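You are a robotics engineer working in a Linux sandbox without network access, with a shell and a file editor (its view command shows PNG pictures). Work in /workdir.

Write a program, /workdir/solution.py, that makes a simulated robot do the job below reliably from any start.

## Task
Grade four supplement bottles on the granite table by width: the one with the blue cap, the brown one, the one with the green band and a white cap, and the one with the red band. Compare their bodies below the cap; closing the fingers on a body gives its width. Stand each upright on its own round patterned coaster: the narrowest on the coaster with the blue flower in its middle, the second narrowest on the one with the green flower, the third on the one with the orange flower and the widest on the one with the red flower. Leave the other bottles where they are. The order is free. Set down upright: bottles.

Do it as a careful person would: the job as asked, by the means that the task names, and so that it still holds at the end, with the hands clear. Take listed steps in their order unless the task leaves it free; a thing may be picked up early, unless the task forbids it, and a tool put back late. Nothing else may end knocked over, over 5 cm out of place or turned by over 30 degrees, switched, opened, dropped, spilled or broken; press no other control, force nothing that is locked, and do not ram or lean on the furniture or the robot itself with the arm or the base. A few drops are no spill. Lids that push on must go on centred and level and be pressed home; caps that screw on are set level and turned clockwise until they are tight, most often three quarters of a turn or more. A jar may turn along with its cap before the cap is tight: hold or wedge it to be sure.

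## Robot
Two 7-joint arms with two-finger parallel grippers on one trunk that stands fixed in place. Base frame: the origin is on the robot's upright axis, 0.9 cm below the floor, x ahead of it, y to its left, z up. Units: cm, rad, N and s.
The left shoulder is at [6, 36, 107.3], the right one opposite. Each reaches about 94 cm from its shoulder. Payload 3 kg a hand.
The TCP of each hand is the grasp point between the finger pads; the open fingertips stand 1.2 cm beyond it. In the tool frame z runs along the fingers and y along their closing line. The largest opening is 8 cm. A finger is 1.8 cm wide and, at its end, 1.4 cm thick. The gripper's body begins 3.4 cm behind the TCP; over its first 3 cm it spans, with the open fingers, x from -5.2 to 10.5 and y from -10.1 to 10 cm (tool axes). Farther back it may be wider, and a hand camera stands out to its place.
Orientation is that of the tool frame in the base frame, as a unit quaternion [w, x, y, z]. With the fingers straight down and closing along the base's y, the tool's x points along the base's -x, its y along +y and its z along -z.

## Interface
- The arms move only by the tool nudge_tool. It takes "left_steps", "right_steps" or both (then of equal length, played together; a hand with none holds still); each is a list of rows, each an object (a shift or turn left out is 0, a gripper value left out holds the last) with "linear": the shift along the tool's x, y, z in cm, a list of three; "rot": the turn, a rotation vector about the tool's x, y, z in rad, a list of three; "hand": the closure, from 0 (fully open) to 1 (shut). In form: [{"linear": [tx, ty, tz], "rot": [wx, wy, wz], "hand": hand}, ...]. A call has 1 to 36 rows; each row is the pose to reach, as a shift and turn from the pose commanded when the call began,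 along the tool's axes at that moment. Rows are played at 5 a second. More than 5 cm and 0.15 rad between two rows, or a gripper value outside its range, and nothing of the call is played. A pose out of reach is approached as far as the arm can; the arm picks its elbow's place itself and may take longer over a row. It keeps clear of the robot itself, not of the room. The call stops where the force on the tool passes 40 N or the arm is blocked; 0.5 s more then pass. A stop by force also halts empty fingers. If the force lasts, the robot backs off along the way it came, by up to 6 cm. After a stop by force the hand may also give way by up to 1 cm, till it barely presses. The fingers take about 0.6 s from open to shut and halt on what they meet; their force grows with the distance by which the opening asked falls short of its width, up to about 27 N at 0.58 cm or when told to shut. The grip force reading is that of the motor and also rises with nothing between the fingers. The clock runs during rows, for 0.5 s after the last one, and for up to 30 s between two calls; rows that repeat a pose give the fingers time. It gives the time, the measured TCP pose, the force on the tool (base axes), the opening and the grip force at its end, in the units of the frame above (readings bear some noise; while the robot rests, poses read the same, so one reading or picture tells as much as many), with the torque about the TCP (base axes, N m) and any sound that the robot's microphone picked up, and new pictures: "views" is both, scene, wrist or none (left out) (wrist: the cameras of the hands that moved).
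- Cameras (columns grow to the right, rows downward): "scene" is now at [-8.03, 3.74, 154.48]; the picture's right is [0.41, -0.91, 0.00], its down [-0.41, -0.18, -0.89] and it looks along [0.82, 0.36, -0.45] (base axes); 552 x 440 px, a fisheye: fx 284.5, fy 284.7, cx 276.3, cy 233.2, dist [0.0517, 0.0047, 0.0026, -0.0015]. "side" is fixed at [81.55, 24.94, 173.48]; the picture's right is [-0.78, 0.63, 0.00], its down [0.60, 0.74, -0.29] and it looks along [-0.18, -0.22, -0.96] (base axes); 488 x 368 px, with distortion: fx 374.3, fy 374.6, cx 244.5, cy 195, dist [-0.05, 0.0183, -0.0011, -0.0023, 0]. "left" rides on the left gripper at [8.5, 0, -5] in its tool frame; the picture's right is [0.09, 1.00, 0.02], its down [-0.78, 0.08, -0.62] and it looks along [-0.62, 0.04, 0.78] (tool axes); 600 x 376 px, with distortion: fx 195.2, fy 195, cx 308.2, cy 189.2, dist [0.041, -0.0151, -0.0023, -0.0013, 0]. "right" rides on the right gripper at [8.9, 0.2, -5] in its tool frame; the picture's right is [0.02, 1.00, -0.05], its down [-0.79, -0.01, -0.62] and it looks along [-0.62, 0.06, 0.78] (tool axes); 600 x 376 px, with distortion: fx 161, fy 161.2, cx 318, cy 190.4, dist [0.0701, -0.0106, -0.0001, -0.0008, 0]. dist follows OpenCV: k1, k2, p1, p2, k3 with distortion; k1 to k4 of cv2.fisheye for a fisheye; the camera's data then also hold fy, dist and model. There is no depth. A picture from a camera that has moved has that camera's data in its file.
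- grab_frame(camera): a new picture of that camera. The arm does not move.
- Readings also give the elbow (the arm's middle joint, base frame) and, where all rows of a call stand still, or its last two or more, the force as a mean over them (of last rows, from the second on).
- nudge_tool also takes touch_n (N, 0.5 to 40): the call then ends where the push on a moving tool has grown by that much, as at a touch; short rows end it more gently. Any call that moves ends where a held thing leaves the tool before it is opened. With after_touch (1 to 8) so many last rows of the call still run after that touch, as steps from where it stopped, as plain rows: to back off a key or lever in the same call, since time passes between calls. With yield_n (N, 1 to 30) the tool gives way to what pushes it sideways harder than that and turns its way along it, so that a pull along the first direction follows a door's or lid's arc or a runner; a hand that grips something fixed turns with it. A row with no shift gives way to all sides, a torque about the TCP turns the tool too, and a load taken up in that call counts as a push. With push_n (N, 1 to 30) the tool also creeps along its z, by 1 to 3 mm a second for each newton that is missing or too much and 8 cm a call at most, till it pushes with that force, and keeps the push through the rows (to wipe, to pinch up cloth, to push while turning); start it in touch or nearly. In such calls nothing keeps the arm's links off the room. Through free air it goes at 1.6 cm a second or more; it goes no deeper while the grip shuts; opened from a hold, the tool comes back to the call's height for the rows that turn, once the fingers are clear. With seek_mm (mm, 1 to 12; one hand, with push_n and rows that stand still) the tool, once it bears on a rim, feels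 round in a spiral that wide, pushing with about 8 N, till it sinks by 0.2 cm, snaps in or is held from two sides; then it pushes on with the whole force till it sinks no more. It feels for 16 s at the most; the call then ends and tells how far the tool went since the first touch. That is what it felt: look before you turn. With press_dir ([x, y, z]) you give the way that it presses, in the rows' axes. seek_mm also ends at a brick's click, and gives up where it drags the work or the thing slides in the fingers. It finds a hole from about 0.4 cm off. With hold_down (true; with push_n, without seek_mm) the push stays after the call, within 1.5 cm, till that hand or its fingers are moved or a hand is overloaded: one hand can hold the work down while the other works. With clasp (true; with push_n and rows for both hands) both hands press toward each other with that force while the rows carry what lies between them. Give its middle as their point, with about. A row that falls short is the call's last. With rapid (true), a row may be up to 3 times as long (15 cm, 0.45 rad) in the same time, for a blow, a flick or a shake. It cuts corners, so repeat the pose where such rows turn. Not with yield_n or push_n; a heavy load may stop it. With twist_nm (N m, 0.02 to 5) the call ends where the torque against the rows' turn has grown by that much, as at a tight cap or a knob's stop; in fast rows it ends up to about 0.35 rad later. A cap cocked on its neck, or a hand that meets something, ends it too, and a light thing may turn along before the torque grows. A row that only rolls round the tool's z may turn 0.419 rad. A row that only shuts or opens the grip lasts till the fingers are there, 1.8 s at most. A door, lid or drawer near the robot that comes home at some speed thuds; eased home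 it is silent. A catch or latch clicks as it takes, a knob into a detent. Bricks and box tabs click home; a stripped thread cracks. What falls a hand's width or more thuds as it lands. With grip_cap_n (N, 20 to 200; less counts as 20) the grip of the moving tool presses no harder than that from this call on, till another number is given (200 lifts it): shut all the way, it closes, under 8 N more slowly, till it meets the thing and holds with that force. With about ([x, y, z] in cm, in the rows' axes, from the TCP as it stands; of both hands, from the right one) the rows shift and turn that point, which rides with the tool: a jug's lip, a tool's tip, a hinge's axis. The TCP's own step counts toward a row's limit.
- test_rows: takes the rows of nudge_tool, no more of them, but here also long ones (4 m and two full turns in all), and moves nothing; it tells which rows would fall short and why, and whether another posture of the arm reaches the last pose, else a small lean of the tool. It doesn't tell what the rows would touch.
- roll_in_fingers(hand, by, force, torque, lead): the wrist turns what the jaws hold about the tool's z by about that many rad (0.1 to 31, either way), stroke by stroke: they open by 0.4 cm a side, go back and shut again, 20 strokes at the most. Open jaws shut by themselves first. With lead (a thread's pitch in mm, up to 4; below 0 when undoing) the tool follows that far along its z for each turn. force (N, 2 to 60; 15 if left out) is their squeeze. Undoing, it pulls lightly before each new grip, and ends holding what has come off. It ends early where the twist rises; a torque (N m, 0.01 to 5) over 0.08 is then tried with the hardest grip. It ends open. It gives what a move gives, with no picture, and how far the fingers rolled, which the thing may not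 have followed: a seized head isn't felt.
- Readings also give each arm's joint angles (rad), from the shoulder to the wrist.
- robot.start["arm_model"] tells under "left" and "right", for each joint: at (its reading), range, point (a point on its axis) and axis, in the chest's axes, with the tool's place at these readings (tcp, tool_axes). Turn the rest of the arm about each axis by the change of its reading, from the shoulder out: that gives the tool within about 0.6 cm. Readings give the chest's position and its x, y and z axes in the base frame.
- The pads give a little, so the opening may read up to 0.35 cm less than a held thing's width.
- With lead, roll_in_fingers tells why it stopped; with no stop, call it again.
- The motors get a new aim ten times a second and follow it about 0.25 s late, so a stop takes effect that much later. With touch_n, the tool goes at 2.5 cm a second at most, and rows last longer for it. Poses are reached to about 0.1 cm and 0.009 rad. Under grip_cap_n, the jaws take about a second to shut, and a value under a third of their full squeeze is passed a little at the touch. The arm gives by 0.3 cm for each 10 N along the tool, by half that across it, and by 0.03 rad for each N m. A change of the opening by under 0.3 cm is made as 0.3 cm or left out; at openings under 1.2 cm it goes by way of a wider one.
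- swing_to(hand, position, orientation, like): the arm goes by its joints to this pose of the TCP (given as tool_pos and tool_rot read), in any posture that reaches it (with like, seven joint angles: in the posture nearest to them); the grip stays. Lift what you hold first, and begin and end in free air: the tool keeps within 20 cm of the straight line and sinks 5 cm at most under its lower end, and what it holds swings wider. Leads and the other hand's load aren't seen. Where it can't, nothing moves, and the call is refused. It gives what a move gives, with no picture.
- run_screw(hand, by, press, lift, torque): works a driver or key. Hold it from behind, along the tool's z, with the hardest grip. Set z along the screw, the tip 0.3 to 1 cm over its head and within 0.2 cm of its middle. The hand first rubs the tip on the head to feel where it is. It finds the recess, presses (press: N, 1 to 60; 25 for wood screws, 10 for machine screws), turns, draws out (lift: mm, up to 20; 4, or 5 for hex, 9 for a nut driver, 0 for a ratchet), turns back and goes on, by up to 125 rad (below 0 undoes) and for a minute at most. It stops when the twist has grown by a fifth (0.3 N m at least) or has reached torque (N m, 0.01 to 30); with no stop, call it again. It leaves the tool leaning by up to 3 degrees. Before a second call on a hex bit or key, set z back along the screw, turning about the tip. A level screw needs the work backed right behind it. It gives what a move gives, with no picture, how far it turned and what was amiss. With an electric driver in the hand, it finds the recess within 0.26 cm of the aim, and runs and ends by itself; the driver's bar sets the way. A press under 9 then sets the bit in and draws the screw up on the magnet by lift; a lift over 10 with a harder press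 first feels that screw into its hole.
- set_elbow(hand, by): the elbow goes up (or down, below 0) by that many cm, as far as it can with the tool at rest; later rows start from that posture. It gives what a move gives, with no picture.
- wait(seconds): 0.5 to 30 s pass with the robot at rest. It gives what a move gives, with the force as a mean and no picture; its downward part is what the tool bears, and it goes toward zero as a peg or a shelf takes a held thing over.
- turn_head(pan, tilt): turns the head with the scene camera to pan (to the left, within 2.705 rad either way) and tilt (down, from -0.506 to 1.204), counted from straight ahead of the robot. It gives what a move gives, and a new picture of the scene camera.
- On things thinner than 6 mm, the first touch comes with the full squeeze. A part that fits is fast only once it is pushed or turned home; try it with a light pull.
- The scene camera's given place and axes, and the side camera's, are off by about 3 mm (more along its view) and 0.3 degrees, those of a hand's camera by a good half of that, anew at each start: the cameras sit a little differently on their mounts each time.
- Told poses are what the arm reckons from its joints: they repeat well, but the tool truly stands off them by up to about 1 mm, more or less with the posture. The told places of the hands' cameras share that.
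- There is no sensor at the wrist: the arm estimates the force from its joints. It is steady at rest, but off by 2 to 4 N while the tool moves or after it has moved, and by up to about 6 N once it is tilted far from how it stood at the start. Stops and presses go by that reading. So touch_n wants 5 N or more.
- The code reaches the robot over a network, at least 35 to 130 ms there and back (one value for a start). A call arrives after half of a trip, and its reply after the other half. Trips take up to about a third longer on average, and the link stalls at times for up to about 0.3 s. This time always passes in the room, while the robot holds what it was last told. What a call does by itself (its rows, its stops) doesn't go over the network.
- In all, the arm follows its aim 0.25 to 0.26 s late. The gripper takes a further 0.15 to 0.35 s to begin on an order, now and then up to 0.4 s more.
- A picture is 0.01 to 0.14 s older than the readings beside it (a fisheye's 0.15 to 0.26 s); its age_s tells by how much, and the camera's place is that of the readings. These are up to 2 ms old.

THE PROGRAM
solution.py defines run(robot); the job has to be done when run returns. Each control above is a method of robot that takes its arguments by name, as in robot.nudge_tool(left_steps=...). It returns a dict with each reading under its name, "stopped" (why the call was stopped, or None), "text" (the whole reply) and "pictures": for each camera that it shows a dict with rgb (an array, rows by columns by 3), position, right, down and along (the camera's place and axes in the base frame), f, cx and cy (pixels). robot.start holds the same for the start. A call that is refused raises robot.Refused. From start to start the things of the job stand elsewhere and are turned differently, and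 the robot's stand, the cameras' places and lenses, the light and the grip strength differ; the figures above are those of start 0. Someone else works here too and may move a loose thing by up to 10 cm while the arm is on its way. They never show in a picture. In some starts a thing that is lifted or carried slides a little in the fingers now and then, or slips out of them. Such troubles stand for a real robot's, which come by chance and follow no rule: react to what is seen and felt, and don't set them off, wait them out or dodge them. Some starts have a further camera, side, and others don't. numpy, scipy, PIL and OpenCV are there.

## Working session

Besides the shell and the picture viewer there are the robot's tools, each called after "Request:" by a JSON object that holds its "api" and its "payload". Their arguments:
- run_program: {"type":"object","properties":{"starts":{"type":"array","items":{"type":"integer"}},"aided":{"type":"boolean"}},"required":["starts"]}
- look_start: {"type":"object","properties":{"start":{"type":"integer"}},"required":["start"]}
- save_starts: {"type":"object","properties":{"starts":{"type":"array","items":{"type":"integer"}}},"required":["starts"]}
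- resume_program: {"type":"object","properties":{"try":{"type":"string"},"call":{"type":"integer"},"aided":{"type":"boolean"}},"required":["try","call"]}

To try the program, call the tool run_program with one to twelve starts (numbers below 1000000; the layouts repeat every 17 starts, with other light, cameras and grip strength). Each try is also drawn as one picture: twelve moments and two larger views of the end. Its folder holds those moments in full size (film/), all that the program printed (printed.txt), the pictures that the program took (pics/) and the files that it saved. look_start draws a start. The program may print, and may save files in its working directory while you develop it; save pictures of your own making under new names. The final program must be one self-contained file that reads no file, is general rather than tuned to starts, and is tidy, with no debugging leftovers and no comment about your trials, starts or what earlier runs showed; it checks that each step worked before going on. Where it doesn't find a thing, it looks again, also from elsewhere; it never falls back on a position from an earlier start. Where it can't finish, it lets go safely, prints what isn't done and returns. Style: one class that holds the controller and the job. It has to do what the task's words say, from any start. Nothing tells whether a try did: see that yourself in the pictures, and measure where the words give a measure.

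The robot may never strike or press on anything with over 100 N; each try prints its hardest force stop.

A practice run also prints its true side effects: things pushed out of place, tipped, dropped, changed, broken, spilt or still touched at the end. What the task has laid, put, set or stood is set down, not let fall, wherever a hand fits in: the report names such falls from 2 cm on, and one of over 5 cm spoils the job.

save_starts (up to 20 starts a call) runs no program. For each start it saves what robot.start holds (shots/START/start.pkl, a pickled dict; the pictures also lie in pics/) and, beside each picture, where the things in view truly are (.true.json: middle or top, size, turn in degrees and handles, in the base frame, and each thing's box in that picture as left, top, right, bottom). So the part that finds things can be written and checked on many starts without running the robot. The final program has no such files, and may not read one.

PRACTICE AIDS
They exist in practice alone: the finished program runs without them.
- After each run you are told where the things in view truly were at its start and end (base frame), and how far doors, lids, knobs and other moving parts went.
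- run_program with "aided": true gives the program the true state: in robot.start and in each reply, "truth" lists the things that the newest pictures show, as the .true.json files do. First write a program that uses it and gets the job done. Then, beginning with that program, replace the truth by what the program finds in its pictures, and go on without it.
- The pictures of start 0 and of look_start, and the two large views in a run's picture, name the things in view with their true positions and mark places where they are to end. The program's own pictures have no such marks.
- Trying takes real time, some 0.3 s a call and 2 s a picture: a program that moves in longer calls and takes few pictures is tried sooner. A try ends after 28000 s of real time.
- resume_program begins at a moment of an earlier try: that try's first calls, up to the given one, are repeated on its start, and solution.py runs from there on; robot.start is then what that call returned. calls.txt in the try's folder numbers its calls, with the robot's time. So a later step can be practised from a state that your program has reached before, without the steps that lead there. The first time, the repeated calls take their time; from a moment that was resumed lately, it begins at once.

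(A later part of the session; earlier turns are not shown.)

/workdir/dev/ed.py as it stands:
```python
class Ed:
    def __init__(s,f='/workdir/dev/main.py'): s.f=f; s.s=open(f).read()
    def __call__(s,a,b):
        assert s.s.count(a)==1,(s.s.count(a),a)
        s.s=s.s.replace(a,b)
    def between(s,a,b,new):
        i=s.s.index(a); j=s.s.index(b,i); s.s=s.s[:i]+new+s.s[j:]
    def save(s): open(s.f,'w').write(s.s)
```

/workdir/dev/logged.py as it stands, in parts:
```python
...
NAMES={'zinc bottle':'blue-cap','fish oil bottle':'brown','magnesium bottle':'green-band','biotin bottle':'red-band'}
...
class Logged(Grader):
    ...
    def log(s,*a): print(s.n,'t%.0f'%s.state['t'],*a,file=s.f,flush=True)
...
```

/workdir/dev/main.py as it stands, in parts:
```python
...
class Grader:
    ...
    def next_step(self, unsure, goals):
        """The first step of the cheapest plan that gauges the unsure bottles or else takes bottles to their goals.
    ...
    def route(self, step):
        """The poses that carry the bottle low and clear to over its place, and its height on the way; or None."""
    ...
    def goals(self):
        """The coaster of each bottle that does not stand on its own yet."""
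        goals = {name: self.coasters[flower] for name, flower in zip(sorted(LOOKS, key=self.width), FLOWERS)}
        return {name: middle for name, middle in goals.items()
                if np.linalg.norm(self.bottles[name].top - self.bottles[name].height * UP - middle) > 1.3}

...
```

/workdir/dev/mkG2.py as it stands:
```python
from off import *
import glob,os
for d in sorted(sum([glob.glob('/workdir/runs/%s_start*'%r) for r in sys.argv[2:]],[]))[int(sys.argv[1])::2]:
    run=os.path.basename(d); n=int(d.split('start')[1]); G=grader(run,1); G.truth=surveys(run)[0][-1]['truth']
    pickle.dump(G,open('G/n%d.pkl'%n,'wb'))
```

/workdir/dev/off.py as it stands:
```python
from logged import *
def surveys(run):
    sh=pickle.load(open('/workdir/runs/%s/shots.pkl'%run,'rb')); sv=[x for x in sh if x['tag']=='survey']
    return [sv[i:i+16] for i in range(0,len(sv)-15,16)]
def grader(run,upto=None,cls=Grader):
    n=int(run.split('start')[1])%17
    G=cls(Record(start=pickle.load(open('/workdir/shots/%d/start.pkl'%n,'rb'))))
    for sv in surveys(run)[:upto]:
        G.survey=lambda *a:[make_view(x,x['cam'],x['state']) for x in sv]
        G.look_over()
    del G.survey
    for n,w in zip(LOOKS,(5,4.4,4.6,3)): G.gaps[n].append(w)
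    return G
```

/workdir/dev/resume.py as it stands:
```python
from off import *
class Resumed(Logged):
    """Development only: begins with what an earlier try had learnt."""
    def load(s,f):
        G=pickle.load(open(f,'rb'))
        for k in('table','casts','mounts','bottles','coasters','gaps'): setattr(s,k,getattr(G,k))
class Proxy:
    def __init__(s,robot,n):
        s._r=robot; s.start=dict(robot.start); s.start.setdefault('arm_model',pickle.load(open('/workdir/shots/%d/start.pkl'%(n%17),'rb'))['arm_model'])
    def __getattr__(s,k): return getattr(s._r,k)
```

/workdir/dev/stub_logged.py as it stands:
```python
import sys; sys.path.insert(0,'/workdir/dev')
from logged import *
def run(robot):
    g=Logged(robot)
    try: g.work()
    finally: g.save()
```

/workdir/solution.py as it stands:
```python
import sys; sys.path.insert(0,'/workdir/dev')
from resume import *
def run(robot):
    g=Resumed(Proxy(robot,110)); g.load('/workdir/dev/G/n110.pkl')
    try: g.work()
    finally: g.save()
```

```bash
cd /workdir; cat runs/010_start110/log.txt | cut -c1-220; ls runs/010_start110/film; ls runs/010_start110/pics/*.png | sed -n '17,24p'; python -c "
from PIL import Image
import glob
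fs=sorted(glob.glob('runs/010_start110/film/*.png'))[5:9]
import pickle
sh=[x for x in pickle.load(open('runs/010_start110/shots.pkl','rb')) if x['tag']!='survey']
o=Image.new('RGB',(1600,570))
for i,f in enumerate(fs): o.paste(Image.open(f).resize((400,320)),(400*i,0))
for i,x in enumerate(sh[:4]): o.paste(Image.fromarray(x['rgb']).resize((400,250)),(400*i,320))
o.save('/tmp/a.png')"
```

```text
0 t233 survey (0, 0)
25 t265   z 75.65 blu [-0.1   0.08  0.21] 0.94 bro [-0.1  -0.07  0.38] 0.92 gre [-0.04  0.15  0.13] 1.16 AXIS[0.84 0.54 0.01] red [-0.15 -0.01  0.31] 0.83
42 t317   touch carry:green-band left [ 0.01 -0.09  1.78] [-5.2, -1.2, 2.6] 4.51 
45 t322 ok   gre l tilt0.75 c2.3 to[ 73. -18.] h3.7 1.58/0.1 1.18/0.1 g4.56 g4.51 coaster down[-0.03 -0.17 -0.14] g4.51 1.04/0.5
45 t322 survey (0, 0)
71 t353   z 75.65 blu [-0.1   0.06  0.19] 0.93 bro [-0.08 -0.07  0.29] 0.90 gre [-0.16  0.09  0.34] 1.22 red [-0.13 -0.04  0.3 ] 0.86
71 t353 real 268
00_0s.png
01_18s.png
02_56s.png
03_76s.png
04_94s.png
05_112s.png
06_146s.png
07_174s.png
08_205s.png
09_243s.png
10_317s.png
11_353s.png
runs/010_start110/pics/198_left.png
runs/010_start110/pics/200_left.png
runs/010_start110/pics/210_left.png
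runs/010_start110/pics/216_left.png
runs/010_start110/pics/220_left.png
runs/010_start110/pics/221_right.png
runs/010_start110/pics/224_left.png
runs/010_start110/pics/225_right.png
```

View /tmp/a.png

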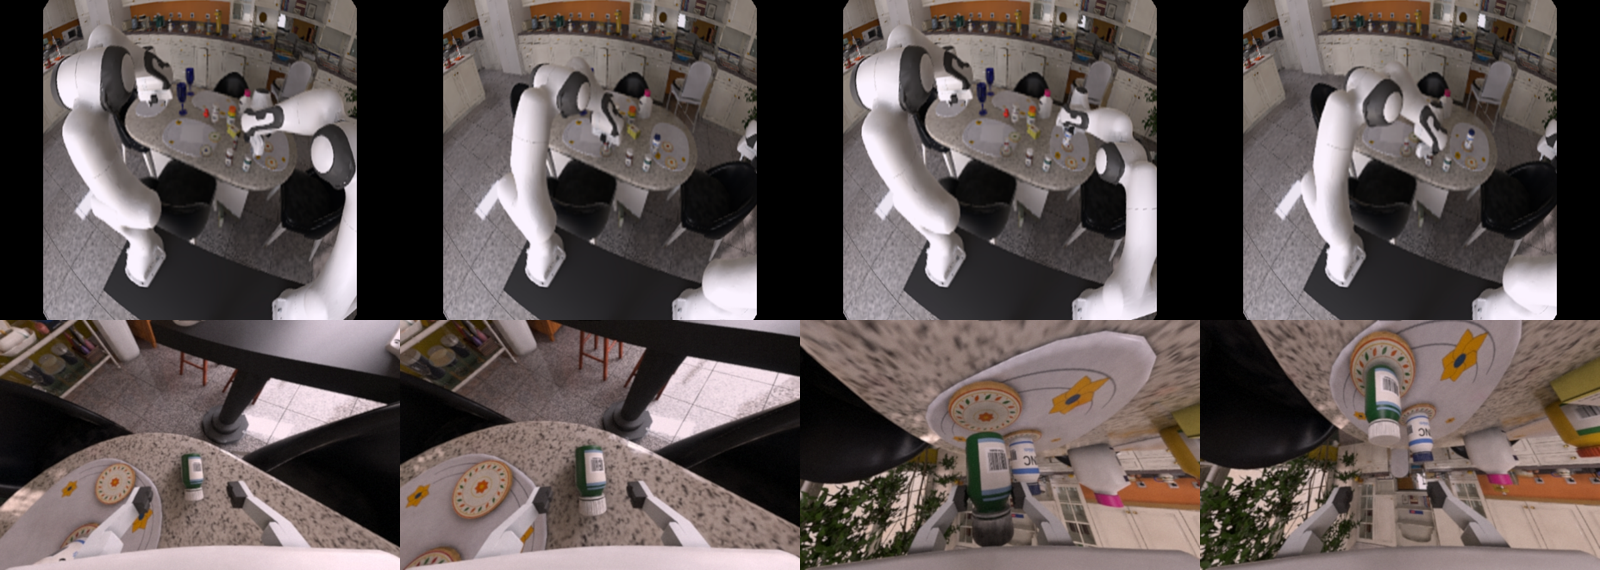

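```bash
cd /workdir; cp dev/stub_logged.py solution.py; python - <<'E'
import sys; sys.path.insert(0,'dev')
from ed import Ed
r=Ed('/workdir/dev/logged.py')
r("s.seen.append('h%g'%r.height)","s.seen.append('h%g'%r.height if r else 'NOROUTE')")
r.save()
E
cat > dev/lg.sh <<'E'
for d in /workdir/runs/$1_*; do echo == $d; grep -E "FAIL|MOVED|SHORT|STOP|REFUSED| z |to\[" $d/log.txt | cut -c1-200; done
E
```

```text
(no output)
```

Request:
{"api": "run_program", "payload": {"starts": [103,105,107,109,112,114,115,116], "aided": true}}

```text
start 103: the program ran to its end; ended at 305 s after 177 calls; force stops 0; side effects: none; picture: runs/011_start103/film.png
truly, at the start (base frame, cm): biotin bottle middle [62.8, 6.6, 80.4], turned 171.0 degrees; tile coaster middle [66.9, 31.9, 77.1], turned -140.0 degrees; fish oil bottle middle [63.8, 16.0, 81.2], turned 175.0 degrees; tile coaster middle [80.1, 31.0, 77.1], turned 107.0 degrees; magnesium bottle middle [76.2, 14.7, 81.1], turned 166.0 degrees; tile coaster middle [71.9, -12.4, 77.1], turned 163.0 degrees; zinc bottle middle [72.9, 1.1, 82.4], turned 39.0 degrees; tile coaster middle [83.5, -11.1, 77.1], turned 166.0 degrees; laminated placemat middle [75.4, 49.4, 76.6], turned -93.0 degrees; paper napkin middle [77.8, 48.6, 76.8], its own corners [[83.9, 59.0, 76.8], [67.5, 54.7, 76.8], [71.8, 38.2, 76.8], [88.2, 42.6, 76.8]], 100% lying open; lozenge box middle [86.5, 19.3, 79.1], turned 178.0 degrees; calcium bottle middle [95.2, 33.0, 82.6], turned -173.0 degrees
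truly, at the end (base frame, cm): biotin bottle middle [67.1, 31.9, 81.5], turned -169.0 degrees; tile coaster middle [66.9, 31.9, 77.1], turned -140.0 degrees; fish oil bottle middle [80.3, 30.9, 82.2], turned -165.0 degrees; tile coaster middle [80.1, 31.0, 77.1], turned 107.0 degrees; magnesium bottle middle [71.7, -12.5, 82.2], turned 144.0 degrees; tile coaster middle [71.9, -12.4, 77.1], turned 163.0 degrees; zinc bottle middle [83.4, -11.4, 83.1], turned 33.0 degrees; tile coaster middle [83.5, -11.1, 77.1], turned 166.0 degrees; lozenge box middle [86.5, 19.3, 79.1], turned 178.0 degrees; laminated placemat middle [86.9, -10.0, 76.6], turned 3.0 degrees; laminated placemat middle [75.4, 49.4, 76.6], turned -93.0 degrees; paper napkin middle [77.9, 48.6, 76.8], its own corners [[83.9, 59.0, 76.8], [67.5, 54.7, 76.8], [71.8, 38.2, 76.8], [88.3, 42.6, 76.8]], 100% lying open; calcium bottle middle [95.2, 33.0, 82.6], turned -173.0 degrees; toy duck middle [94.2, 42.2, 79.6], turned 111.0 degrees
The red-band bottle, 3.00 cm in the fingers, stands on the blue flower.
The brown bottle, 4.37 cm in the fingers, stands on the green flower.
The green-band bottle, 4.53 cm in the fingers, stands on the orange flower.
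The blue-cap bottle, 4.95 cm in the fingers, stands on the red flower.

start 105: the program ran to its end; ended at 281 s after 176 calls; force stops 0; side effects: none; picture: runs/011_start105/film.png
truly, at the start (base frame, cm): biotin bottle middle [87.2, 6.7, 79.3], turned -52.0 degrees; tile coaster middle [69.1, 33.8, 76.1], turned 177.0 degrees; fish oil bottle middle [62.1, 8.6, 80.1], turned -115.0 degrees; tile coaster middle [81.4, 31.9, 76.1], turned -80.0 degrees; magnesium bottle middle [70.6, 19.2, 80.0], turned 170.0 degrees; tile coaster middle [74.3, -15.5, 76.1], turned 55.0 degrees; zinc bottle middle [75.2, -2.0, 81.3], turned 127.0 degrees; tile coaster middle [86.7, -11.3, 76.1], turned -102.0 degrees; laminated placemat middle [78.3, 49.4, 75.5], turned -94.0 degrees; paper napkin middle [80.7, 48.6, 75.8], its own corners [[87.0, 58.9, 75.8], [70.5, 54.9, 75.8], [74.5, 38.4, 75.8], [91.0, 42.3, 75.8]], 100% lying open
truly, at the end (base frame, cm): biotin bottle middle [69.2, 33.9, 80.4], turned -3.0 degrees; tile coaster middle [69.1, 33.8, 76.1], turned 177.0 degrees; fish oil bottle middle [81.4, 31.9, 81.2], turned -95.0 degrees; tile coaster middle [81.4, 31.9, 76.1], turned -80.0 degrees; magnesium bottle middle [74.2, -15.6, 81.1], turned 140.0 degrees; tile coaster middle [74.3, -15.5, 76.1], turned 55.0 degrees; zinc bottle middle [86.7, -11.4, 82.0], turned 117.0 degrees; tile coaster middle [86.7, -11.3, 76.1], turned -102.0 degrees; laminated placemat middle [78.3, 49.4, 75.5], turned -94.0 degrees; laminated placemat middle [90.1, -13.0, 75.5], turned -1.0 degrees; paper napkin middle [80.8, 48.6, 75.8], its own corners [[87.0, 58.9, 75.8], [70.5, 54.9, 75.8], [74.5, 38.4, 75.8], [91.0, 42.3, 75.8]], 100% lying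 open; lozenge box middle [91.7, 20.6, 77.6], turned 176.0 degrees; calcium bottle middle [97.8, 32.6, 81.6], turned -174.0 degrees; vitamin c bottle middle [99.1, 19.4, 81.6], turned -174.0 degrees
The red-band bottle, 2.98 cm in the fingers, stands on the blue flower.
The brown bottle, 4.40 cm in the fingers, stands on the green flower.
The green-band bottle, 4.56 cm in the fingers, stands on the orange flower.
The blue-cap bottle, 4.94 cm in the fingers, stands on the red flower.

start 107: the program ran to its end; ended at 329 s after 205 calls; force stops 0; side effects: none; picture: runs/011_start107/film.png
truly, at the start (base frame, cm): biotin bottle middle [67.9, 21.3, 80.4], turned -52.0 degrees; tile coaster middle [66.7, 36.2, 77.1], turned -51.0 degrees; fish oil bottle middle [75.4, 16.5, 81.2], turned 47.0 degrees; tile coaster middle [79.9, 35.8, 77.1], turned -40.0 degrees; magnesium bottle middle [65.4, 3.3, 81.1], turned 83.0 degrees; tile coaster middle [77.4, -9.3, 77.1], turned -19.0 degrees; zinc bottle middle [80.4, 4.2, 82.4], turned -176.0 degrees; tile coaster middle [90.4, -5.2, 77.1], turned 91.0 degrees; laminated placemat middle [73.1, 53.2, 76.6], turned -86.0 degrees
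truly, at the end (base frame, cm): biotin bottle middle [66.9, 36.3, 81.5], turned -33.0 degrees; tile coaster middle [66.7, 36.2, 77.1], turned -51.0 degrees; fish oil bottle middle [80.0, 35.8, 82.3], turned 87.0 degrees; tile coaster middle [79.9, 35.8, 77.1], turned -40.0 degrees; magnesium bottle middle [77.5, -9.3, 82.2], turned 68.0 degrees; tile coaster middle [77.4, -9.3, 77.1], turned -19.0 degrees; zinc bottle middle [90.5, -5.1, 83.1], turned 173.0 degrees; tile coaster middle [90.4, -5.2, 77.1], turned 91.0 degrees; lozenge box middle [91.0, 24.2, 78.8], turned 123.0 degrees; laminated placemat middle [73.1, 53.2, 76.6], turned -86.0 degrees; paper napkin middle [75.6, 52.8, 76.8], its own corners [[80.2, 63.9, 76.8], [64.5, 57.5, 76.8], [71.0, 41.7, 76.8], [86.7, 48.2, 76.8]], 100% lying open; calcium bottle middle [94.9, 39.6, 82.7], turned -166.0 degrees; laminated placemat middle [93.0, -6.0, 76.6], turned 2.0 degrees; vitamin c bottle middle [100.2, 29.2, 82.7], turned -167.0 degrees
The red-band bottle, 3.03 cm in the fingers, stands on the blue flower.
The brown bottle, 4.41 cm in the fingers, stands on the green flower.
The green-band bottle, 4.62 cm in the fingers, stands on the orange flower.
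The blue-cap bottle, 4.98 cm in the fingers, stands on the red flower.

start 109: the program ran to its end; ended at 493 s after 305 calls; force stops 0; side effects: none; picture: runs/011_start109/film.png
truly, at the start (base frame, cm): biotin bottle middle [70.0, 10.4, 80.1], turned 58.0 degrees; tile coaster middle [71.9, 26.5, 76.8], turned 7.0 degrees; fish oil bottle middle [80.7, 8.7, 80.8], turned 20.0 degrees; tile coaster middle [83.9, 26.2, 76.8], turned 117.0 degrees; magnesium bottle middle [66.4, -1.3, 80.7], turned 114.0 degrees; tile coaster middle [79.1, -19.7, 76.8], turned 168.0 degrees; zinc bottle middle [81.3, -8.9, 82.0], turned -24.0 degrees; tile coaster middle [92.9, -17.9, 76.8], turned -179.0 degrees; laminated placemat middle [95.9, -18.2, 76.2], turned 1.0 degrees
truly, at the end (base frame, cm): biotin bottle middle [71.9, 26.6, 81.1], turned 68.0 degrees; tile coaster middle [71.9, 26.5, 76.8], turned 7.0 degrees; fish oil bottle middle [83.9, 26.1, 81.9], turned 41.0 degrees; tile coaster middle [83.9, 26.2, 76.8], turned 117.0 degrees; magnesium bottle middle [79.2, -19.8, 81.8], turned 167.0 degrees; tile coaster middle [79.1, -19.7, 76.8], turned 168.0 degrees; zinc bottle middle [93.1, -18.1, 82.7], turned -24.0 degrees; tile coaster middle [92.9, -17.9, 76.8], turned -179.0 degrees; laminated placemat middle [79.8, 44.0, 76.2], turned -90.0 degrees; paper napkin middle [82.3, 43.4, 76.5], its own corners [[87.7, 54.2, 76.5], [71.6, 48.8, 76.5], [76.9, 32.7, 76.5], [93.1, 38.0, 76.5]], 100% lying open; lozenge box middle [95.9, 19.0, 78.5], turned 178.0 degrees
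The red-band bottle, 3.01 cm in the fingers, stands on the blue flower.
The brown bottle, 4.38 cm in the fingers, stands on the green flower.
The green-band bottle, 4.55 cm in the fingers, stands on the orange flower.
The blue-cap bottle, 4.95 cm in the fingers, stands on the red flower.

start 112: the program ran to its end; ended at 352 s after 208 calls; force stops 0; side effects: none; picture: runs/011_start112/film.png
truly, at the start (base frame, cm): biotin bottle middle [59.8, -1.8, 79.9], turned -134.0 degrees; tile coaster middle [67.2, 21.9, 76.6], turned -166.0 degrees; fish oil bottle middle [83.3, -1.1, 80.7], turned 96.0 degrees; tile coaster middle [78.2, 19.0, 76.6], turned 71.0 degrees; magnesium bottle middle [65.4, 8.3, 80.6], turned 147.0 degrees; tile coaster middle [69.0, -24.2, 76.6], turned -142.0 degrees; zinc bottle middle [74.6, -14.6, 81.9], turned 152.0 degrees; tile coaster middle [79.8, -21.9, 76.6], turned 170.0 degrees; laminated placemat middle [84.8, -23.3, 76.1], turned -7.0 degrees
truly, at the end (base frame, cm): biotin bottle middle [67.3, 21.9, 81.0], turned -114.0 degrees; tile coaster middle [67.2, 21.9, 76.6], turned -166.0 degrees; fish oil bottle middle [78.3, 18.9, 81.7], turned 86.0 degrees; tile coaster middle [78.3, 19.0, 76.6], turned 71.0 degrees; magnesium bottle middle [69.0, -24.2, 81.7], turned 124.0 degrees; tile coaster middle [69.0, -24.1, 76.6], turned -142.0 degrees; zinc bottle middle [79.8, -21.9, 82.6], turned 144.0 degrees; tile coaster middle [79.8, -21.9, 76.6], turned 170.0 degrees; laminated placemat middle [74.6, 38.3, 76.1], turned -94.0 degrees; paper napkin middle [77.0, 37.6, 76.3], its own corners [[83.2, 47.9, 76.3], [66.7, 43.7, 76.3], [70.9, 27.2, 76.3], [87.4, 31.4, 76.3]], 100% lying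 open; laminated placemat middle [84.8, -23.3, 76.1], turned -7.0 degrees; calcium bottle middle [94.2, 21.7, 82.2], turned -174.0 degrees; lozenge box middle [87.1, 9.7, 78.2], turned -178.0 degrees; toy duck middle [95.5, 35.3, 79.1], turned 124.0 degrees; vitamin c bottle middle [96.2, 11.0, 82.2], turned -157.0 degrees
The red-band bottle, 3.02 cm in the fingers, stands on the blue flower.
The brown bottle, 4.36 cm in the fingers, stands on the green flower.
The green-band bottle, 4.58 cm in the fingers, stands on the orange flower.
The blue-cap bottle, 4.96 cm in the fingers, stands on the red flower.

start 114: the program ran to its end; ended at 296 s after 175 calls; force stops 0; side effects: none; picture: runs/011_start114/film.png
truly, at the start (base frame, cm): biotin bottle middle [73.1, 7.1, 80.6], turned -171.0 degrees; tile coaster middle [65.0, 29.1, 77.3], turned 133.0 degrees; fish oil bottle middle [61.2, -7.7, 81.3], turned 160.0 degrees; tile coaster middle [76.9, 30.1, 77.3], turned 68.0 degrees; magnesium bottle middle [64.8, 11.7, 81.2], turned 167.0 degrees; tile coaster middle [72.4, -13.8, 77.3], turned 72.0 degrees; zinc bottle middle [70.5, -5.5, 82.5], turned -132.0 degrees; tile coaster middle [86.4, -12.8, 77.3], turned -91.0 degrees; laminated placemat middle [89.2, -13.3, 76.7], turned -1.0 degrees; laminated placemat middle [72.4, 46.9, 76.7], turned -89.0 degrees; paper napkin middle [74.9, 46.4, 77.0], its own corners [[80.1, 57.2, 77.0], [64.0, 51.6, 77.0], [69.7, 35.5, 77.0], [85.7, 41.2, 77.0]], 100% lying open; lozenge box middle [85.5, 19.6, 81.0], turned -151.0 degrees; calcium bottle middle [95.0, 32.2, 82.8], turned -180.0 degrees; toy duck middle [91.1, 45.2, 79.7], turned 125.0 degrees
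truly, at the end (base frame, cm): biotin bottle middle [65.1, 29.1, 81.6], turned -151.0 degrees; tile coaster middle [65.0, 29.1, 77.3], turned 133.0 degrees; fish oil bottle middle [77.0, 30.2, 82.4], turned -174.0 degrees; tile coaster middle [76.9, 30.1, 77.3], turned 68.0 degrees; magnesium bottle middle [72.4, -13.9, 82.3], turned 116.0 degrees; tile coaster middle [72.4, -13.8, 77.3], turned 72.0 degrees; zinc bottle middle [86.4, -12.7, 83.2], turned -142.0 degrees; tile coaster middle [86.4, -12.8, 77.3], turned -91.0 degrees; lozenge box middle [85.5, 19.6, 81.0], turned -151.0 degrees; laminated placemat middle [72.4, 46.9, 76.7], turned -89.0 degrees; paper napkin middle [74.9, 46.4, 77.0], its own corners [[80.1, 57.2, 77.0], [64.0, 51.6, 77.0], [69.7, 35.5, 77.0], [85.7, 41.2, 77.0]], 100% lying open; laminated placemat middle [89.2, -13.3, 76.7], turned -1.0 degrees; calcium bottle middle [95.0, 32.2, 82.8], turned -180.0 degrees; vitamin c bottle middle [97.9, 22.2, 82.8], turned -151.0 degrees; toy duck middle [91.1, 45.2, 79.7], turned 125.0 degrees
The red-band bottle, 3.03 cm in the fingers, stands on the blue flower.
The brown bottle, 4.42 cm in the fingers, stands on the green flower.
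The green-band bottle, 4.62 cm in the fingers, stands on the orange flower.
The blue-cap bottle, 4.96 cm in the fingers, stands on the red flower.

start 115: the program ran to its end; ended at 296 s after 177 calls; force stops 0; side effects: none; picture: runs/011_start115/film.png
truly, at the start (base frame, cm): biotin bottle middle [62.8, 15.2, 80.9], turned 178.0 degrees; tile coaster middle [65.4, 28.7, 77.7], turned -84.0 degrees; fish oil bottle middle [75.3, 15.6, 81.7], turned 177.0 degrees; tile coaster middle [79.1, 29.7, 77.7], turned 152.0 degrees; magnesium bottle middle [63.6, 3.1, 81.6], turned 166.0 degrees; tile coaster middle [76.1, -11.5, 77.7], turned -161.0 degrees; zinc bottle middle [81.7, 3.5, 82.9], turned 118.0 degrees; tile coaster middle [89.2, -10.5, 77.7], turned 70.0 degrees; laminated placemat middle [92.2, -11.5, 77.1], turned -10.0 degrees; laminated placemat middle [72.4, 47.7, 77.1], turned -87.0 degrees; paper napkin middle [74.9, 47.2, 77.3], its own corners [[79.8, 58.2, 77.3], [63.9, 52.1, 77.3], [70.0, 36.2, 77.3], [85.9, 42.4, 77.3]], 100% lying open; calcium bottle middle [92.9, 31.6, 83.2], turned -172.0 degrees; lozenge box middle [89.5, 19.1, 79.2], turned -157.0 degrees
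truly, at the end (base frame, cm): biotin bottle middle [65.6, 28.6, 82.0], turned 178.0 degrees; tile coaster middle [65.4, 28.7, 77.7], turned -84.0 degrees; fish oil bottle middle [79.1, 29.7, 82.8], turned -174.0 degrees; tile coaster middle [79.1, 29.7, 77.7], turned 152.0 degrees; magnesium bottle middle [76.1, -11.7, 82.7], turned 146.0 degrees; tile coaster middle [76.1, -11.5, 77.7], turned -161.0 degrees; zinc bottle middle [89.3, -10.6, 83.6], turned 109.0 degrees; tile coaster middle [89.2, -10.4, 77.7], turned 70.0 degrees; laminated placemat middle [72.4, 47.7, 77.1], turned -87.0 degrees; paper napkin middle [74.9, 47.2, 77.3], its own corners [[79.8, 58.2, 77.3], [63.9, 52.1, 77.3], [70.0, 36.2, 77.3], [85.9, 42.4, 77.3]], 100% lying open; calcium bottle middle [92.9, 31.6, 83.2], turned -172.0 degrees; lozenge box middle [89.5, 19.1, 79.2], turned -157.0 degrees; laminated placemat middle [92.2, -11.5, 77.1], turned -10.0 degrees; toy duck middle [92.8, 43.2, 80.1], turned -161.0 degrees; vitamin c bottle middle [98.9, 22.5, 83.2], turned -153.0 degrees
The red-band bottle, 3.03 cm in the fingers, stands on the blue flower.
The brown bottle, 4.40 cm in the fingers, stands on the green flower.
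The green-band bottle, 4.59 cm in the fingers, stands on the orange flower.
The blue-cap bottle, 4.96 cm in the fingers, stands on the red flower.

start 116: the program ran to its end; ended at 280 s after 176 calls; force stops 0; side effects: none; picture: runs/011_start116/film.png
truly, at the start (base frame, cm): biotin bottle middle [60.9, 5.0, 80.8], turned -167.0 degrees; tile coaster middle [67.7, 30.5, 77.5], turned -137.0 degrees; fish oil bottle middle [64.9, 17.4, 81.5], turned 177.0 degrees; tile coaster middle [78.8, 31.3, 77.5], turned 156.0 degrees; magnesium bottle middle [75.6, 13.5, 81.5], turned 172.0 degrees; tile coaster middle [73.4, -13.3, 77.5], turned -41.0 degrees; zinc bottle middle [76.5, -1.0, 82.7], turned 71.0 degrees; tile coaster middle [84.5, -9.5, 77.5], turned -137.0 degrees; laminated placemat middle [75.9, 48.7, 77.0], turned -92.0 degrees; laminated placemat middle [89.4, -10.6, 77.0], turned 7.0 degrees; paper napkin middle [78.3, 48.0, 77.2], its own corners [[84.2, 58.5, 77.2], [67.8, 53.9, 77.2], [72.4, 37.5, 77.2], [88.8, 42.1, 77.2]], 100% lying open
truly, at the end (base frame, cm): biotin bottle middle [67.7, 30.6, 81.8], turned -137.0 degrees; tile coaster middle [67.7, 30.5, 77.5], turned -137.0 degrees; fish oil bottle middle [78.8, 31.4, 82.6], turned -163.0 degrees; tile coaster middle [78.8, 31.3, 77.5], turned 156.0 degrees; magnesium bottle middle [73.3, -13.4, 82.5], turned 152.0 degrees; tile coaster middle [73.4, -13.4, 77.5], turned -41.0 degrees; zinc bottle middle [84.3, -9.5, 83.4], turned 61.0 degrees; tile coaster middle [84.5, -9.5, 77.5], turned -137.0 degrees; laminated placemat middle [75.9, 48.7, 77.0], turned -92.0 degrees; paper napkin middle [78.3, 48.0, 77.2], its own corners [[84.2, 58.5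, 77.2], [67.8, 53.9, 77.2], [72.4, 37.5, 77.2], [88.8, 42.1, 77.2]], 100% lying open; lozenge box middle [89.8, 18.7, 79.1], turned -166.0 degrees; laminated placemat middle [89.4, -10.6, 77.0], turned 7.0 degrees; calcium bottle middle [97.5, 32.9, 83.0], turned -167.0 degrees; vitamin c bottle middle [98.2, 20.1, 83.0], turned -171.0 degrees
The red-band bottle, 3.04 cm in the fingers, stands on the blue flower.
The brown bottle, 4.45 cm in the fingers, stands on the green flower.
The green-band bottle, 4.58 cm in the fingers, stands on the orange flower.
The blue-cap bottle, 5.01 cm in the fingers, stands on the red flower.
```

```bash
cd /workdir; bash dev/lg.sh 011 | sed 's/down\[[^]]*\]//; s/\[ *-\?0\.[0-9 ]* *-\?0\.[0-9 ]* *-\?0\.[0-9 ]*\]//g' | cut -c1-150
```

```text
== /workdir/runs/011_start103
25 t25   z 76.59 blu  0.28 bro  0.19 gre  0.21 red  0.15
90 t160 ok   blu r tilt0.20 c0.3 to[ 83. -11.] h3.7 1.03/0.0 0.96/0.0 g4.95 g4.91 coaster  g4.88 0.97/0.3
112 t202 ok   gre l tilt0.20 c0.5 to[ 72. -12.] h3.7 1.44/0.1 1.35/0.1 g4.53 g4.49 coaster  g3.76 1.03/0.3
131 t236 ok   bro l tilt0.00 c0.3 to[80. 31.] h3.7 1.45/0.1 1.37/0.1 g4.38 g4.31 coaster  g4.31 1.53/0.1
151 t273 ok   red l tilt0.00 c0.2 to[67. 32.] h3.7 1.26/0.2 0.98/0.2 g3.01 g2.95 coaster  g2.97 1.07/0.2
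177 t304   z 76.59 blu  0.91 bro  0.98 gre  1.00 red  0.87
== /workdir/runs/011_start105
25 t23   z 75.39 blu  0.28 bro  0.20 gre  0.18 red  0.17
90 t145 ok   blu r tilt0.40 c0.5 to[ 87. -11.] h3.7 1.21/0.0 1.15/0.0 g4.92 g4.88 coaster  g4.88 1.15/0.2
109 t178 ok   gre r tilt0.40 c0.8 to[ 74. -16.] h3.7 1.30/0.1 1.20/0.1 g4.54 g4.52 coaster  g4.52 1.41/0.1
130 t216 ok   bro l tilt0.00 c0.3 to[81. 32.] h3.7 1.34/0.1 1.30/0.1 g4.40 g4.36 coaster  g4.36 1.32/0.1
150 t252 ok   red l tilt0.60 c1.6 to[69. 34.] h3.7 0.97/0.1 1.11/0.1 g3.00 g2.96 coaster  g2.96 0.68/0.1
176 t281   z 75.39 blu  0.98 bro  0.81 gre  1.20 red  0.74
== /workdir/runs/011_start107
25 t22   z 76.36 blu  0.27 bro  0.21 gre  0.21 red  0.15
88 t144 ok   bro l tilt0.00 c0.5 to[80. 36.] h3.7 1.16/0.1 1.16/0.1 g4.40 g4.32 coaster  g4.32 1.29/0.1
109 t181 ok   blu r tilt0.60 c1.2 to[90. -5.] h3.7 1.43/0.1 1.45/0.1 g4.96 g4.86 coaster  g4.86 1.39/0.2
112 t188 MOVED go:green-band magnesium bottle [65.4, 3.3, 81.1] [65.8, 5.2, 81.2] 3
113 t188 MOVED go:green-band magnesium bottle [65.8, 5.2, 81.2] [66.3, 7.6, 81.2] 2
113 t188 FAIL gre r tilt0.00 c0.2 to[78. -9.] h3.7 1.03/0.8
114 t190 MOVED survey magnesium bottle [66.3, 7.6, 81.2] [66.5, 8.5, 81.1] 0
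139 t218   z 76.36 blu  0.99 bro  0.88 gre  0.98 red  1.00
159 t262 ok   gre r tilt0.00 c0.3 to[78. -9.] h3.7 1.13/0.1 0.85/0.1 g4.62 g4.52 coaster  g4.52 0.96/0.2
179 t299 ok   red l tilt0.00 c0.2 to[67. 36.] h3.7 0.97/0.1 0.92/0.3 g3.03 g2.96 coaster  g2.96 0.94/0.0
205 t329   z 76.36 blu  0.97 bro  0.89 gre  1.06 red  0.94
== /workdir/runs/011_start109
25 t22   z 76.20 blu  0.28 bro  0.23 gre  0.21 red  0.16
90 t150 ok   red l tilt0.00 c0.3 to[72. 27.] h3.7 1.18/0.1 0.98/0.3 g3.01 g2.94 coaster  g2.94 1.09/0.1
110 t183 ok   bro l tilt0.20 c0.4 to[84. 26.] h3.7 1.00/0.0 0.87/0.1 g4.38 g4.30 coaster  g4.27 1.13/0.1
131 t217 ok   blu r tilt0.60 c1.0 to[ 93. -18.] h3.7 1.36/0.1 1.39/0.0 g4.93 g4.83 coaster  g4.83 1.32/0.2
136 t225 MOVED go:green-band magnesium bottle [66.3, -0.7, 80.8] [66.2, -0.2, 78.5] 90
137 t225 FAIL gre r tilt0.00 c0.2 to[ 79. -20.] h3.7 1.24/0.2 0.34/0.7
163 t254   z 76.20 blu  0.94 bro  0.87 gre  0.69 AXIS[-0.   -1.    0.02] red  0.96
186 t312 FAIL gre r tilt1.10 c2.4 to[ 79. -20.] h3.7 0.91/0.1 0.68/0.2 g4.62 g4.51 NOCOASTER  g4.48
212 t340   z 76.20 blu  0.95 bro  0.86 gre  0.67 AXIS[-0.01 -1.    0.02] red  0.92
233 t396 FAIL gre r tilt0.60 c2.5 to[ 79. -20.] h3.7 1.50/0.2 1.11/0.2 g4.55 g4.44 coaster  g3.60 0.14/0.6
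259 t426   z 76.20 blu  0.95 bro  0.88 gre  1.04 red  0.94
279 t465 ok   gre r tilt0.00 c0.3 to[ 79. -20.] h3.7 0.79/0.1 0.81/0.1 g4.55 g4.44 coaster  g4.44 0.84/0.0
305 t493   z 76.20 blu  0.96 bro  0.88 gre  1.05 red  0.94
== /workdir/runs/011_start112
25 t22   z 75.89 blu  0.25 bro  0.16 gre  0.17 red  0.12
28 t45 MOVED go:green-band magnesium bottle [65.4, 8.3, 80.6] [66.8, 9.7, 80.7] 4
29 t45 MOVED go:green-band magnesium bottle [66.8, 9.7, 80.7] [69.1, 11.9, 80.8] 6
29 t45 FAIL gre r tilt0.00 c0.2 gauge 0.03/0.3
55 t76   z 75.89 blu  1.00 bro  1.02 gre  1.03 red  1.01
120 t195 ok   blu r tilt0.40 c2.1 to[ 80. -22.] h3.7 1.35/0.0 1.30/0.0 g4.97 g4.90 coaster  g4.90 1.42/0.2
141 t240 ok   gre r tilt0.00 c0.4 to[ 69. -24.] h11 0.97/0.1 1.00/0.2 g4.56 g4.51 coaster  g4.51 1.21/0.1
163 t286 ok   bro l tilt0.40 c7.1 to[78. 19.] h11 0.87/0.2 0.67/0.2 g4.37 g4.32 coaster  g4.32 1.02/0.1
182 t321 ok   red l tilt0.00 c0.3 to[67. 22.] h3.7 1.54/0.2 1.57/0.1 g3.02 g2.98 coaster  g2.98 1.42/0.1
208 t352   z 75.89 blu  0.90 bro  0.96 gre  1.02 red  0.90
== /workdir/runs/011_start114
25 t24   z 76.61 blu  0.27 bro  0.17 gre  0.20 red  0.15
90 t155 ok   blu r tilt0.20 c0.6 to[ 86. -13.] h3.7 1.53/0.1 1.43/0.1 g4.96 g4.90 coaster  g4.90 1.33/0.3
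109 t189 ok   gre r tilt0.00 c0.6 to[ 72. -14.] h3.7 1.07/0.1 1.14/0.2 g4.62 g4.56 coaster  g4.56 1.07/0.1
129 t228 ok   red l tilt0.00 c0.2 to[65. 29.] h3.7 1.23/0.1 0.87/0.0 g3.03 g2.96 coaster  g2.96 0.72/0.1
149 t266 ok   bro l tilt0.00 c0.3 to[77. 30.] h3.7 1.42/0.2 1.48/0.2 g4.42 g4.35 coaster  g4.35 1.49/0.2
175 t295   z 76.61 blu  0.96 bro  1.07 gre  0.98 red  0.83
== /workdir/runs/011_start115
25 t23   z 76.91 blu  0.25 bro  0.20 gre  0.21 red  0.13
91 t159 ok   bro l tilt0.00 c0.4 to[79. 30.] h3.7 1.35/0.1 1.49/0.1 g4.40 g4.33 coaster  g4.33 1.39/0.1
110 t194 ok   red l tilt0.00 c0.3 to[66. 29.] h3.7 1.16/0.2 1.04/0.3 g3.03 g2.98 coaster  g2.98 1.29/0.2
131 t230 ok   blu r tilt0.40 c0.7 to[ 89. -10.] h3.7 1.22/0.1 1.22/0.1 g4.95 g4.86 coaster  g4.86 1.13/0.3
151 t264 ok   gre r tilt0.00 c0.2 to[ 76. -12.] h3.7 1.02/0.1 1.10/0.1 g4.59 g4.52 coaster  g4.52 0.82/0.2
177 t295   z 76.91 blu  0.94 bro  0.89 gre  0.91 red  1.02
== /workdir/runs/011_start116
25 t22   z 76.75 blu  0.24 bro  0.17 gre  0.22 red  0.15
91 t149 ok   blu r tilt0.20 c0.4 to[ 84. -10.] h8 0.89/0.0 0.92/0.1 g4.99 g4.91 coaster  g4.91 1.04/0.1
111 t186 ok   gre l tilt0.20 c0.7 to[ 73. -13.] h3.7 1.09/0.1 0.91/0.1 g4.56 g4.52 coaster  g4.52 0.96/0.1
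131 t220 ok   bro l tilt0.00 c0.2 to[79. 31.] h3.7 1.67/0.1 1.40/0.0 g4.45 g4.37 coaster  g4.37 1.34/0.1
150 t252 ok   red l tilt0.00 c0.3 to[68. 30.] h3.7 1.66/0.0 1.50/0.2 g3.04 g2.96 coaster  g2.96 1.07/0.2
176 t280   z 76.75 blu  0.98 bro  0.96 gre  0.90 red  0.69
```

```bash
cd /workdir; sed -n '/^163/,/^279/p' runs/011_start109/log.txt | cut -c1-220; cd dev; python -c "
from off import *
from PIL import Image
sh=[x for x in pickle.load(open('../runs/011_start109/shots.pkl','rb')) if x['tag']!='survey'][-14:-2]
o=Image.new('RGB',(1600,750))
for i,x in enumerate(sh):
    o.paste(Image.fromarray(x['rgb']).resize((400,250)),(400*(i%4),250*(i//4)))
    t=[t for t in x['truth'] if 'magnes' in t['name']][0]; print(i,x['tag'],t['centre'],t['tilt'],t['foot_top_z'],x['state']['right_tool_pos'],x['state']['right_finger_gap'])
o.save('/tmp/a.png')"
```

```text
163 t254   z 76.20 blu [-0.1   0.04  0.32] 0.94 bro [-0.07  0.03  0.31] 0.87 gre [ 0.02 -0.04  0.12] 0.69 AXIS[-0.   -1.    0.02] red [-0.04  0.    0.24] 0.96
183 t307   touch carry:green-band right [0.05 0.08 0.82] [0.8, 1.5, 1.7] 4.48 
184 t309   touch carry:green-band right [0.05 0.12 0.82] [0.1, 0.3, 1.9] 4.48 
186 t312 FAIL gre r tilt1.10 c2.4 to[ 79. -20.] h3.7 0.91/0.1 0.68/0.2 g4.62 g4.51 NOCOASTER down[-12.73  18.08  -3.61] g4.48
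186 t312 survey (0, 0)
212 t340   z 76.20 blu [-0.1   0.02  0.32] 0.95 bro [-0.07  0.01  0.3 ] 0.86 gre [-0.06  0.02  0.16] 0.67 AXIS[-0.01 -1.    0.02] red [-0.01 -0.02  0.23] 0.92
229 t392   touch carry:green-band right [0.07 0.02 1.86] [2.9, -1.4, 1.1] 3.6 
230 t393   touch carry:green-band right [ 0.05 -0.01  1.85] [3.2, -1.4, 0.8] 3.6 
233 t396 FAIL gre r tilt0.60 c2.5 to[ 79. -20.] h3.7 1.50/0.2 1.11/0.2 g4.55 g4.44 coaster down[-0.05  0.05  1.41] g3.60 0.14/0.6
233 t396 survey (0, 0)
259 t426   z 76.20 blu [-0.11  0.02  0.35] 0.95 bro [-0.08  0.02  0.34] 0.88 gre [-0.03  0.03  0.44] 1.04 red [-0.03 -0.01  0.25] 0.94
275 t460   touch carry:green-band right [0.08 0.07 0.52] [0.6, -1.0, 2.5] 4.44 
276 t462   touch carry:green-band right [0.05 0.06 0.52] [1.1, -0.9, 2.8] 4.44 
279 t465 ok   gre r tilt0.00 c0.3 to[ 79. -20.] h3.7 0.79/0.1 0.81/0.1 g4.55 g4.44 coaster down[0.04 0.03 0.13] g4.44 0.84/0.0
0 carry:blue-cap [66.4, -1.4, 80.7] 0 [76.0, 85.4] [92.46, -18.0, 94.86] 8.01
1 go:green-band [66.3, -0.7, 80.8] 1 [76.0, 85.5] [66.23, -1.31, 91.18] 8.01
2 go:green-band [66.2, -0.2, 78.5] 90 [75.3, 81.6] [66.19, -1.29, 88.14] 8.01
3 go:green-band [66.2, -0.2, 78.5] 90 [75.3, 81.6] [66.36, -1.13, 91.28] 8.01
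4 go:green-band [66.2, -0.2, 78.5] 90 [75.3, 81.6] [66.2, -1.11, 84.54] 8.01
5 carry:green-band [79.5, -20.3, 84.5] 3 [79.6, 89.3] [79.09, -19.29, 85.55] 4.48
6 go:green-band [66.3, -0.1, 78.4] 90 [75.2, 81.6] [66.22, -2.07, 91.25] 7.98
7 go:green-band [66.3, -0.1, 78.4] 90 [75.2, 81.6] [66.23, -2.07, 84.51] 7.98
8 carry:green-band [80.1, -20.6, 85.1] 4 [80.2, 90.0] [78.7, -19.45, 88.63] 3.6
9 carry:green-band [80.3, -20.8, 81.8] 0 [77.1, 86.5] [78.72, -19.55, 94.51] 7.98
10 go:green-band [80.3, -20.8, 81.8] 0 [77.1, 86.5] [80.23, -20.72, 91.92] 7.98
11 go:green-band [80.3, -20.8, 81.8] 0 [77.1, 86.5] [80.25, -20.84, 89.28] 7.98
```

View /tmp/a.png

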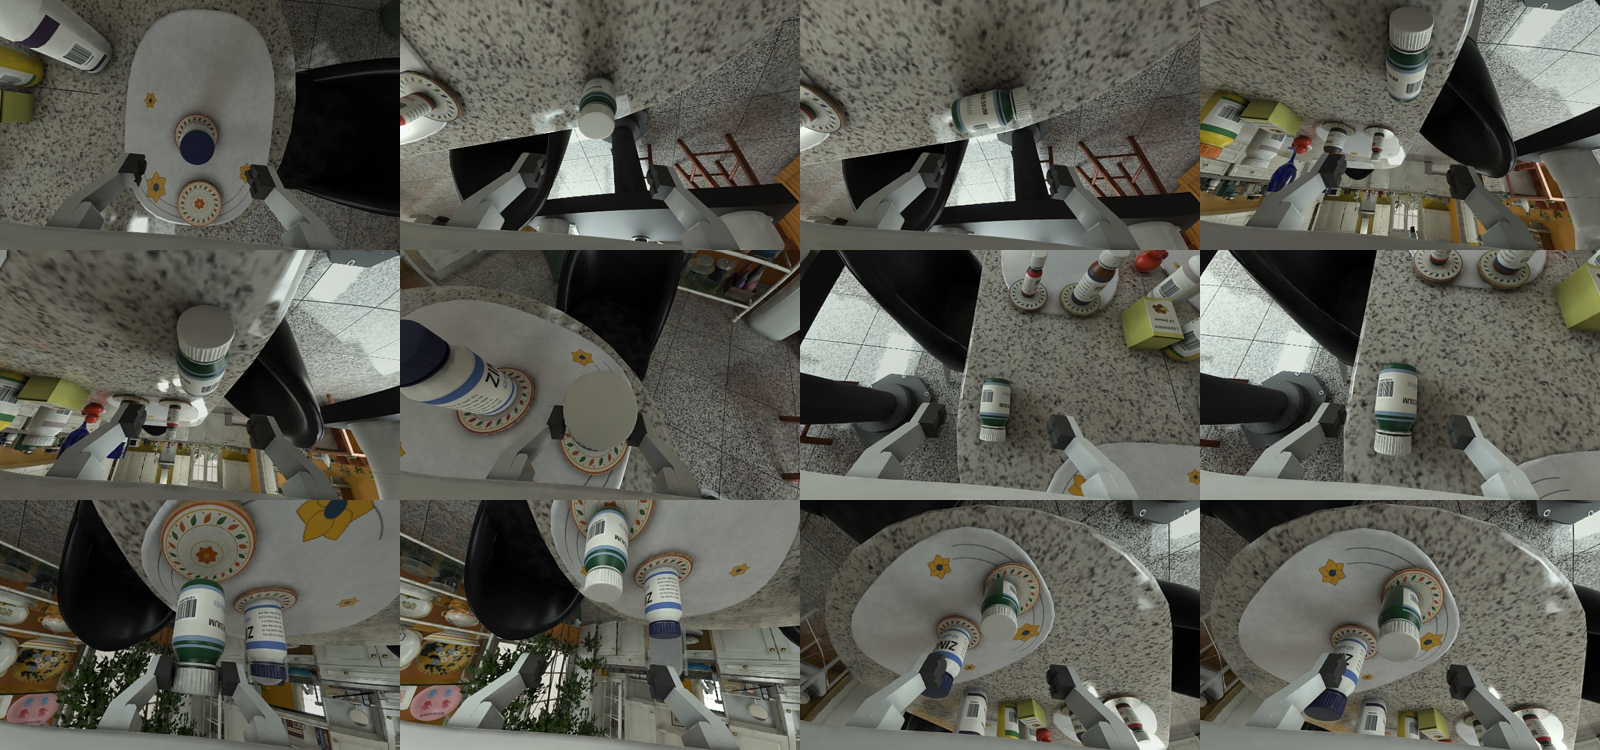

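```bash
cd /workdir/dev; export OMP_NUM_THREADS=1 OPENBLAS_NUM_THREADS=1; python mkG2.py 0 011 & python mkG2.py 1 011; wait; python -c "
from off import *
G=grader('011_start112',2); G.truth=surveys('011_start112')[1][-1]['truth']; pickle.dump(G,open('G/n112b.pkl','wb'))"
cat > t13.py <<'E'
from off import *
ims=[]
for n in sys.argv[1:]:
    G=pickle.load(open('G/%s.pkl'%n,'rb')); G.failed=[]
    while G.goals():
        st=G.next_step([],G.goals()); r=G.route(st)
        print(n,st.bottle.name,st.hand,'c%.1f'%st.cost,r.height,st.joints[0],st.joints[1])
        if r.height>4 or st.cost>2:
            h=(G.clutter==0).sum(2)*.5
            im=cv2.applyColorMap(np.uint8(np.clip(h*14,0,255)),cv2.COLORMAP_JET)[...,::-1].copy(); im[(h==0)]=60; im[(h==0)&(G.top_depth[::2,::2]>0)]=130
            im=cv2.resize(im,None,fx=3,fy=3,interpolation=cv2.INTER_NEAREST)
            px=lambda p:(int((p[1]-AREA[2])*6),int((p[0]-AREA[0])*6))
            for t in G.truth:
                if 'placemat' in t['name'] or 'napkin' in t['name'] or t['name'] in NAMES: continue
                cv2.circle(im,px(t['centre']),int((4.6 if 'coaster' in t['name'] else 2.4)*6),(0,0,0),1)
            for b in G.bottles.values(): cv2.circle(im,px(b.top),int(b.radius*6),(255,255,255),1)
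            for p,R in r.poses:
                cv2.line(im,px(p+R@[0,10,-4]),px(p+R@[0,-10,-4]),(255,0,255),1); cv2.line(im,px(p),px(p+R@[11,0,-4]),(255,255,0),1)
            ims.append(im[::-1,::-1])
        G.bottles[st.bottle.name]=st.to
if len(ims)%2: ims.append(ims[0]*0)
if ims: cv2.imwrite('/tmp/a.png',np.vstack([np.hstack(ims[i:i+2]) for i in range(0,len(ims),2)])[...,::-1])
E
python t13.py n112b n116
```

```text
n112b blue-cap right c2.1 3.7 [0.21 0.92 0.   1.22 0.38 1.22 0.92] [0.1  1.04 0.   0.98 0.37 1.31 1.01]
n112b green-band right c0.4 11 [ 0.65  1.12  0.    0.93 -0.    1.09 -2.32] [ 0.19  0.6   0.    1.86 -0.    0.68 -2.26]
n112b brown left c7.1 11 [ 0.49  1.27  0.    0.74 -0.33  0.84  0.84] [ 0.22  0.75  0.    1.71 -0.3   0.3   0.49]
n112b red-band left c0.3 3.7 [ 0.61  0.69  0.    1.78  0.    0.67 -2.53] [ 0.23  0.6   0.    1.91  0.    0.63 -2.39]
n116 blue-cap right c0.4 8 [ 0.46  0.9   0.    1.3   0.02  0.73 -3.22] [ 0.32  1.08  0.    0.95  0.01  0.91 -3.17]
n116 green-band left c0.7 3.7 [ 0.31  0.77  0.    1.62  0.01  0.56 -3.19] [ 0.63  1.17  0.    0.84  0.02  0.93 -3.22]
n116 brown left c0.2 3.7 [ 0.31  0.55  0.    1.96 -0.    0.63 -1.61] [ 0.06  0.83  0.    1.41 -0.    0.9  -1.51]
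n116 red-band left c0.3 3.7 [ 0.52  0.61  0.    1.9  -0.    0.63 -2.28] [ 0.09  0.56  0.    1.95 -0.    0.63 -2.18]
```

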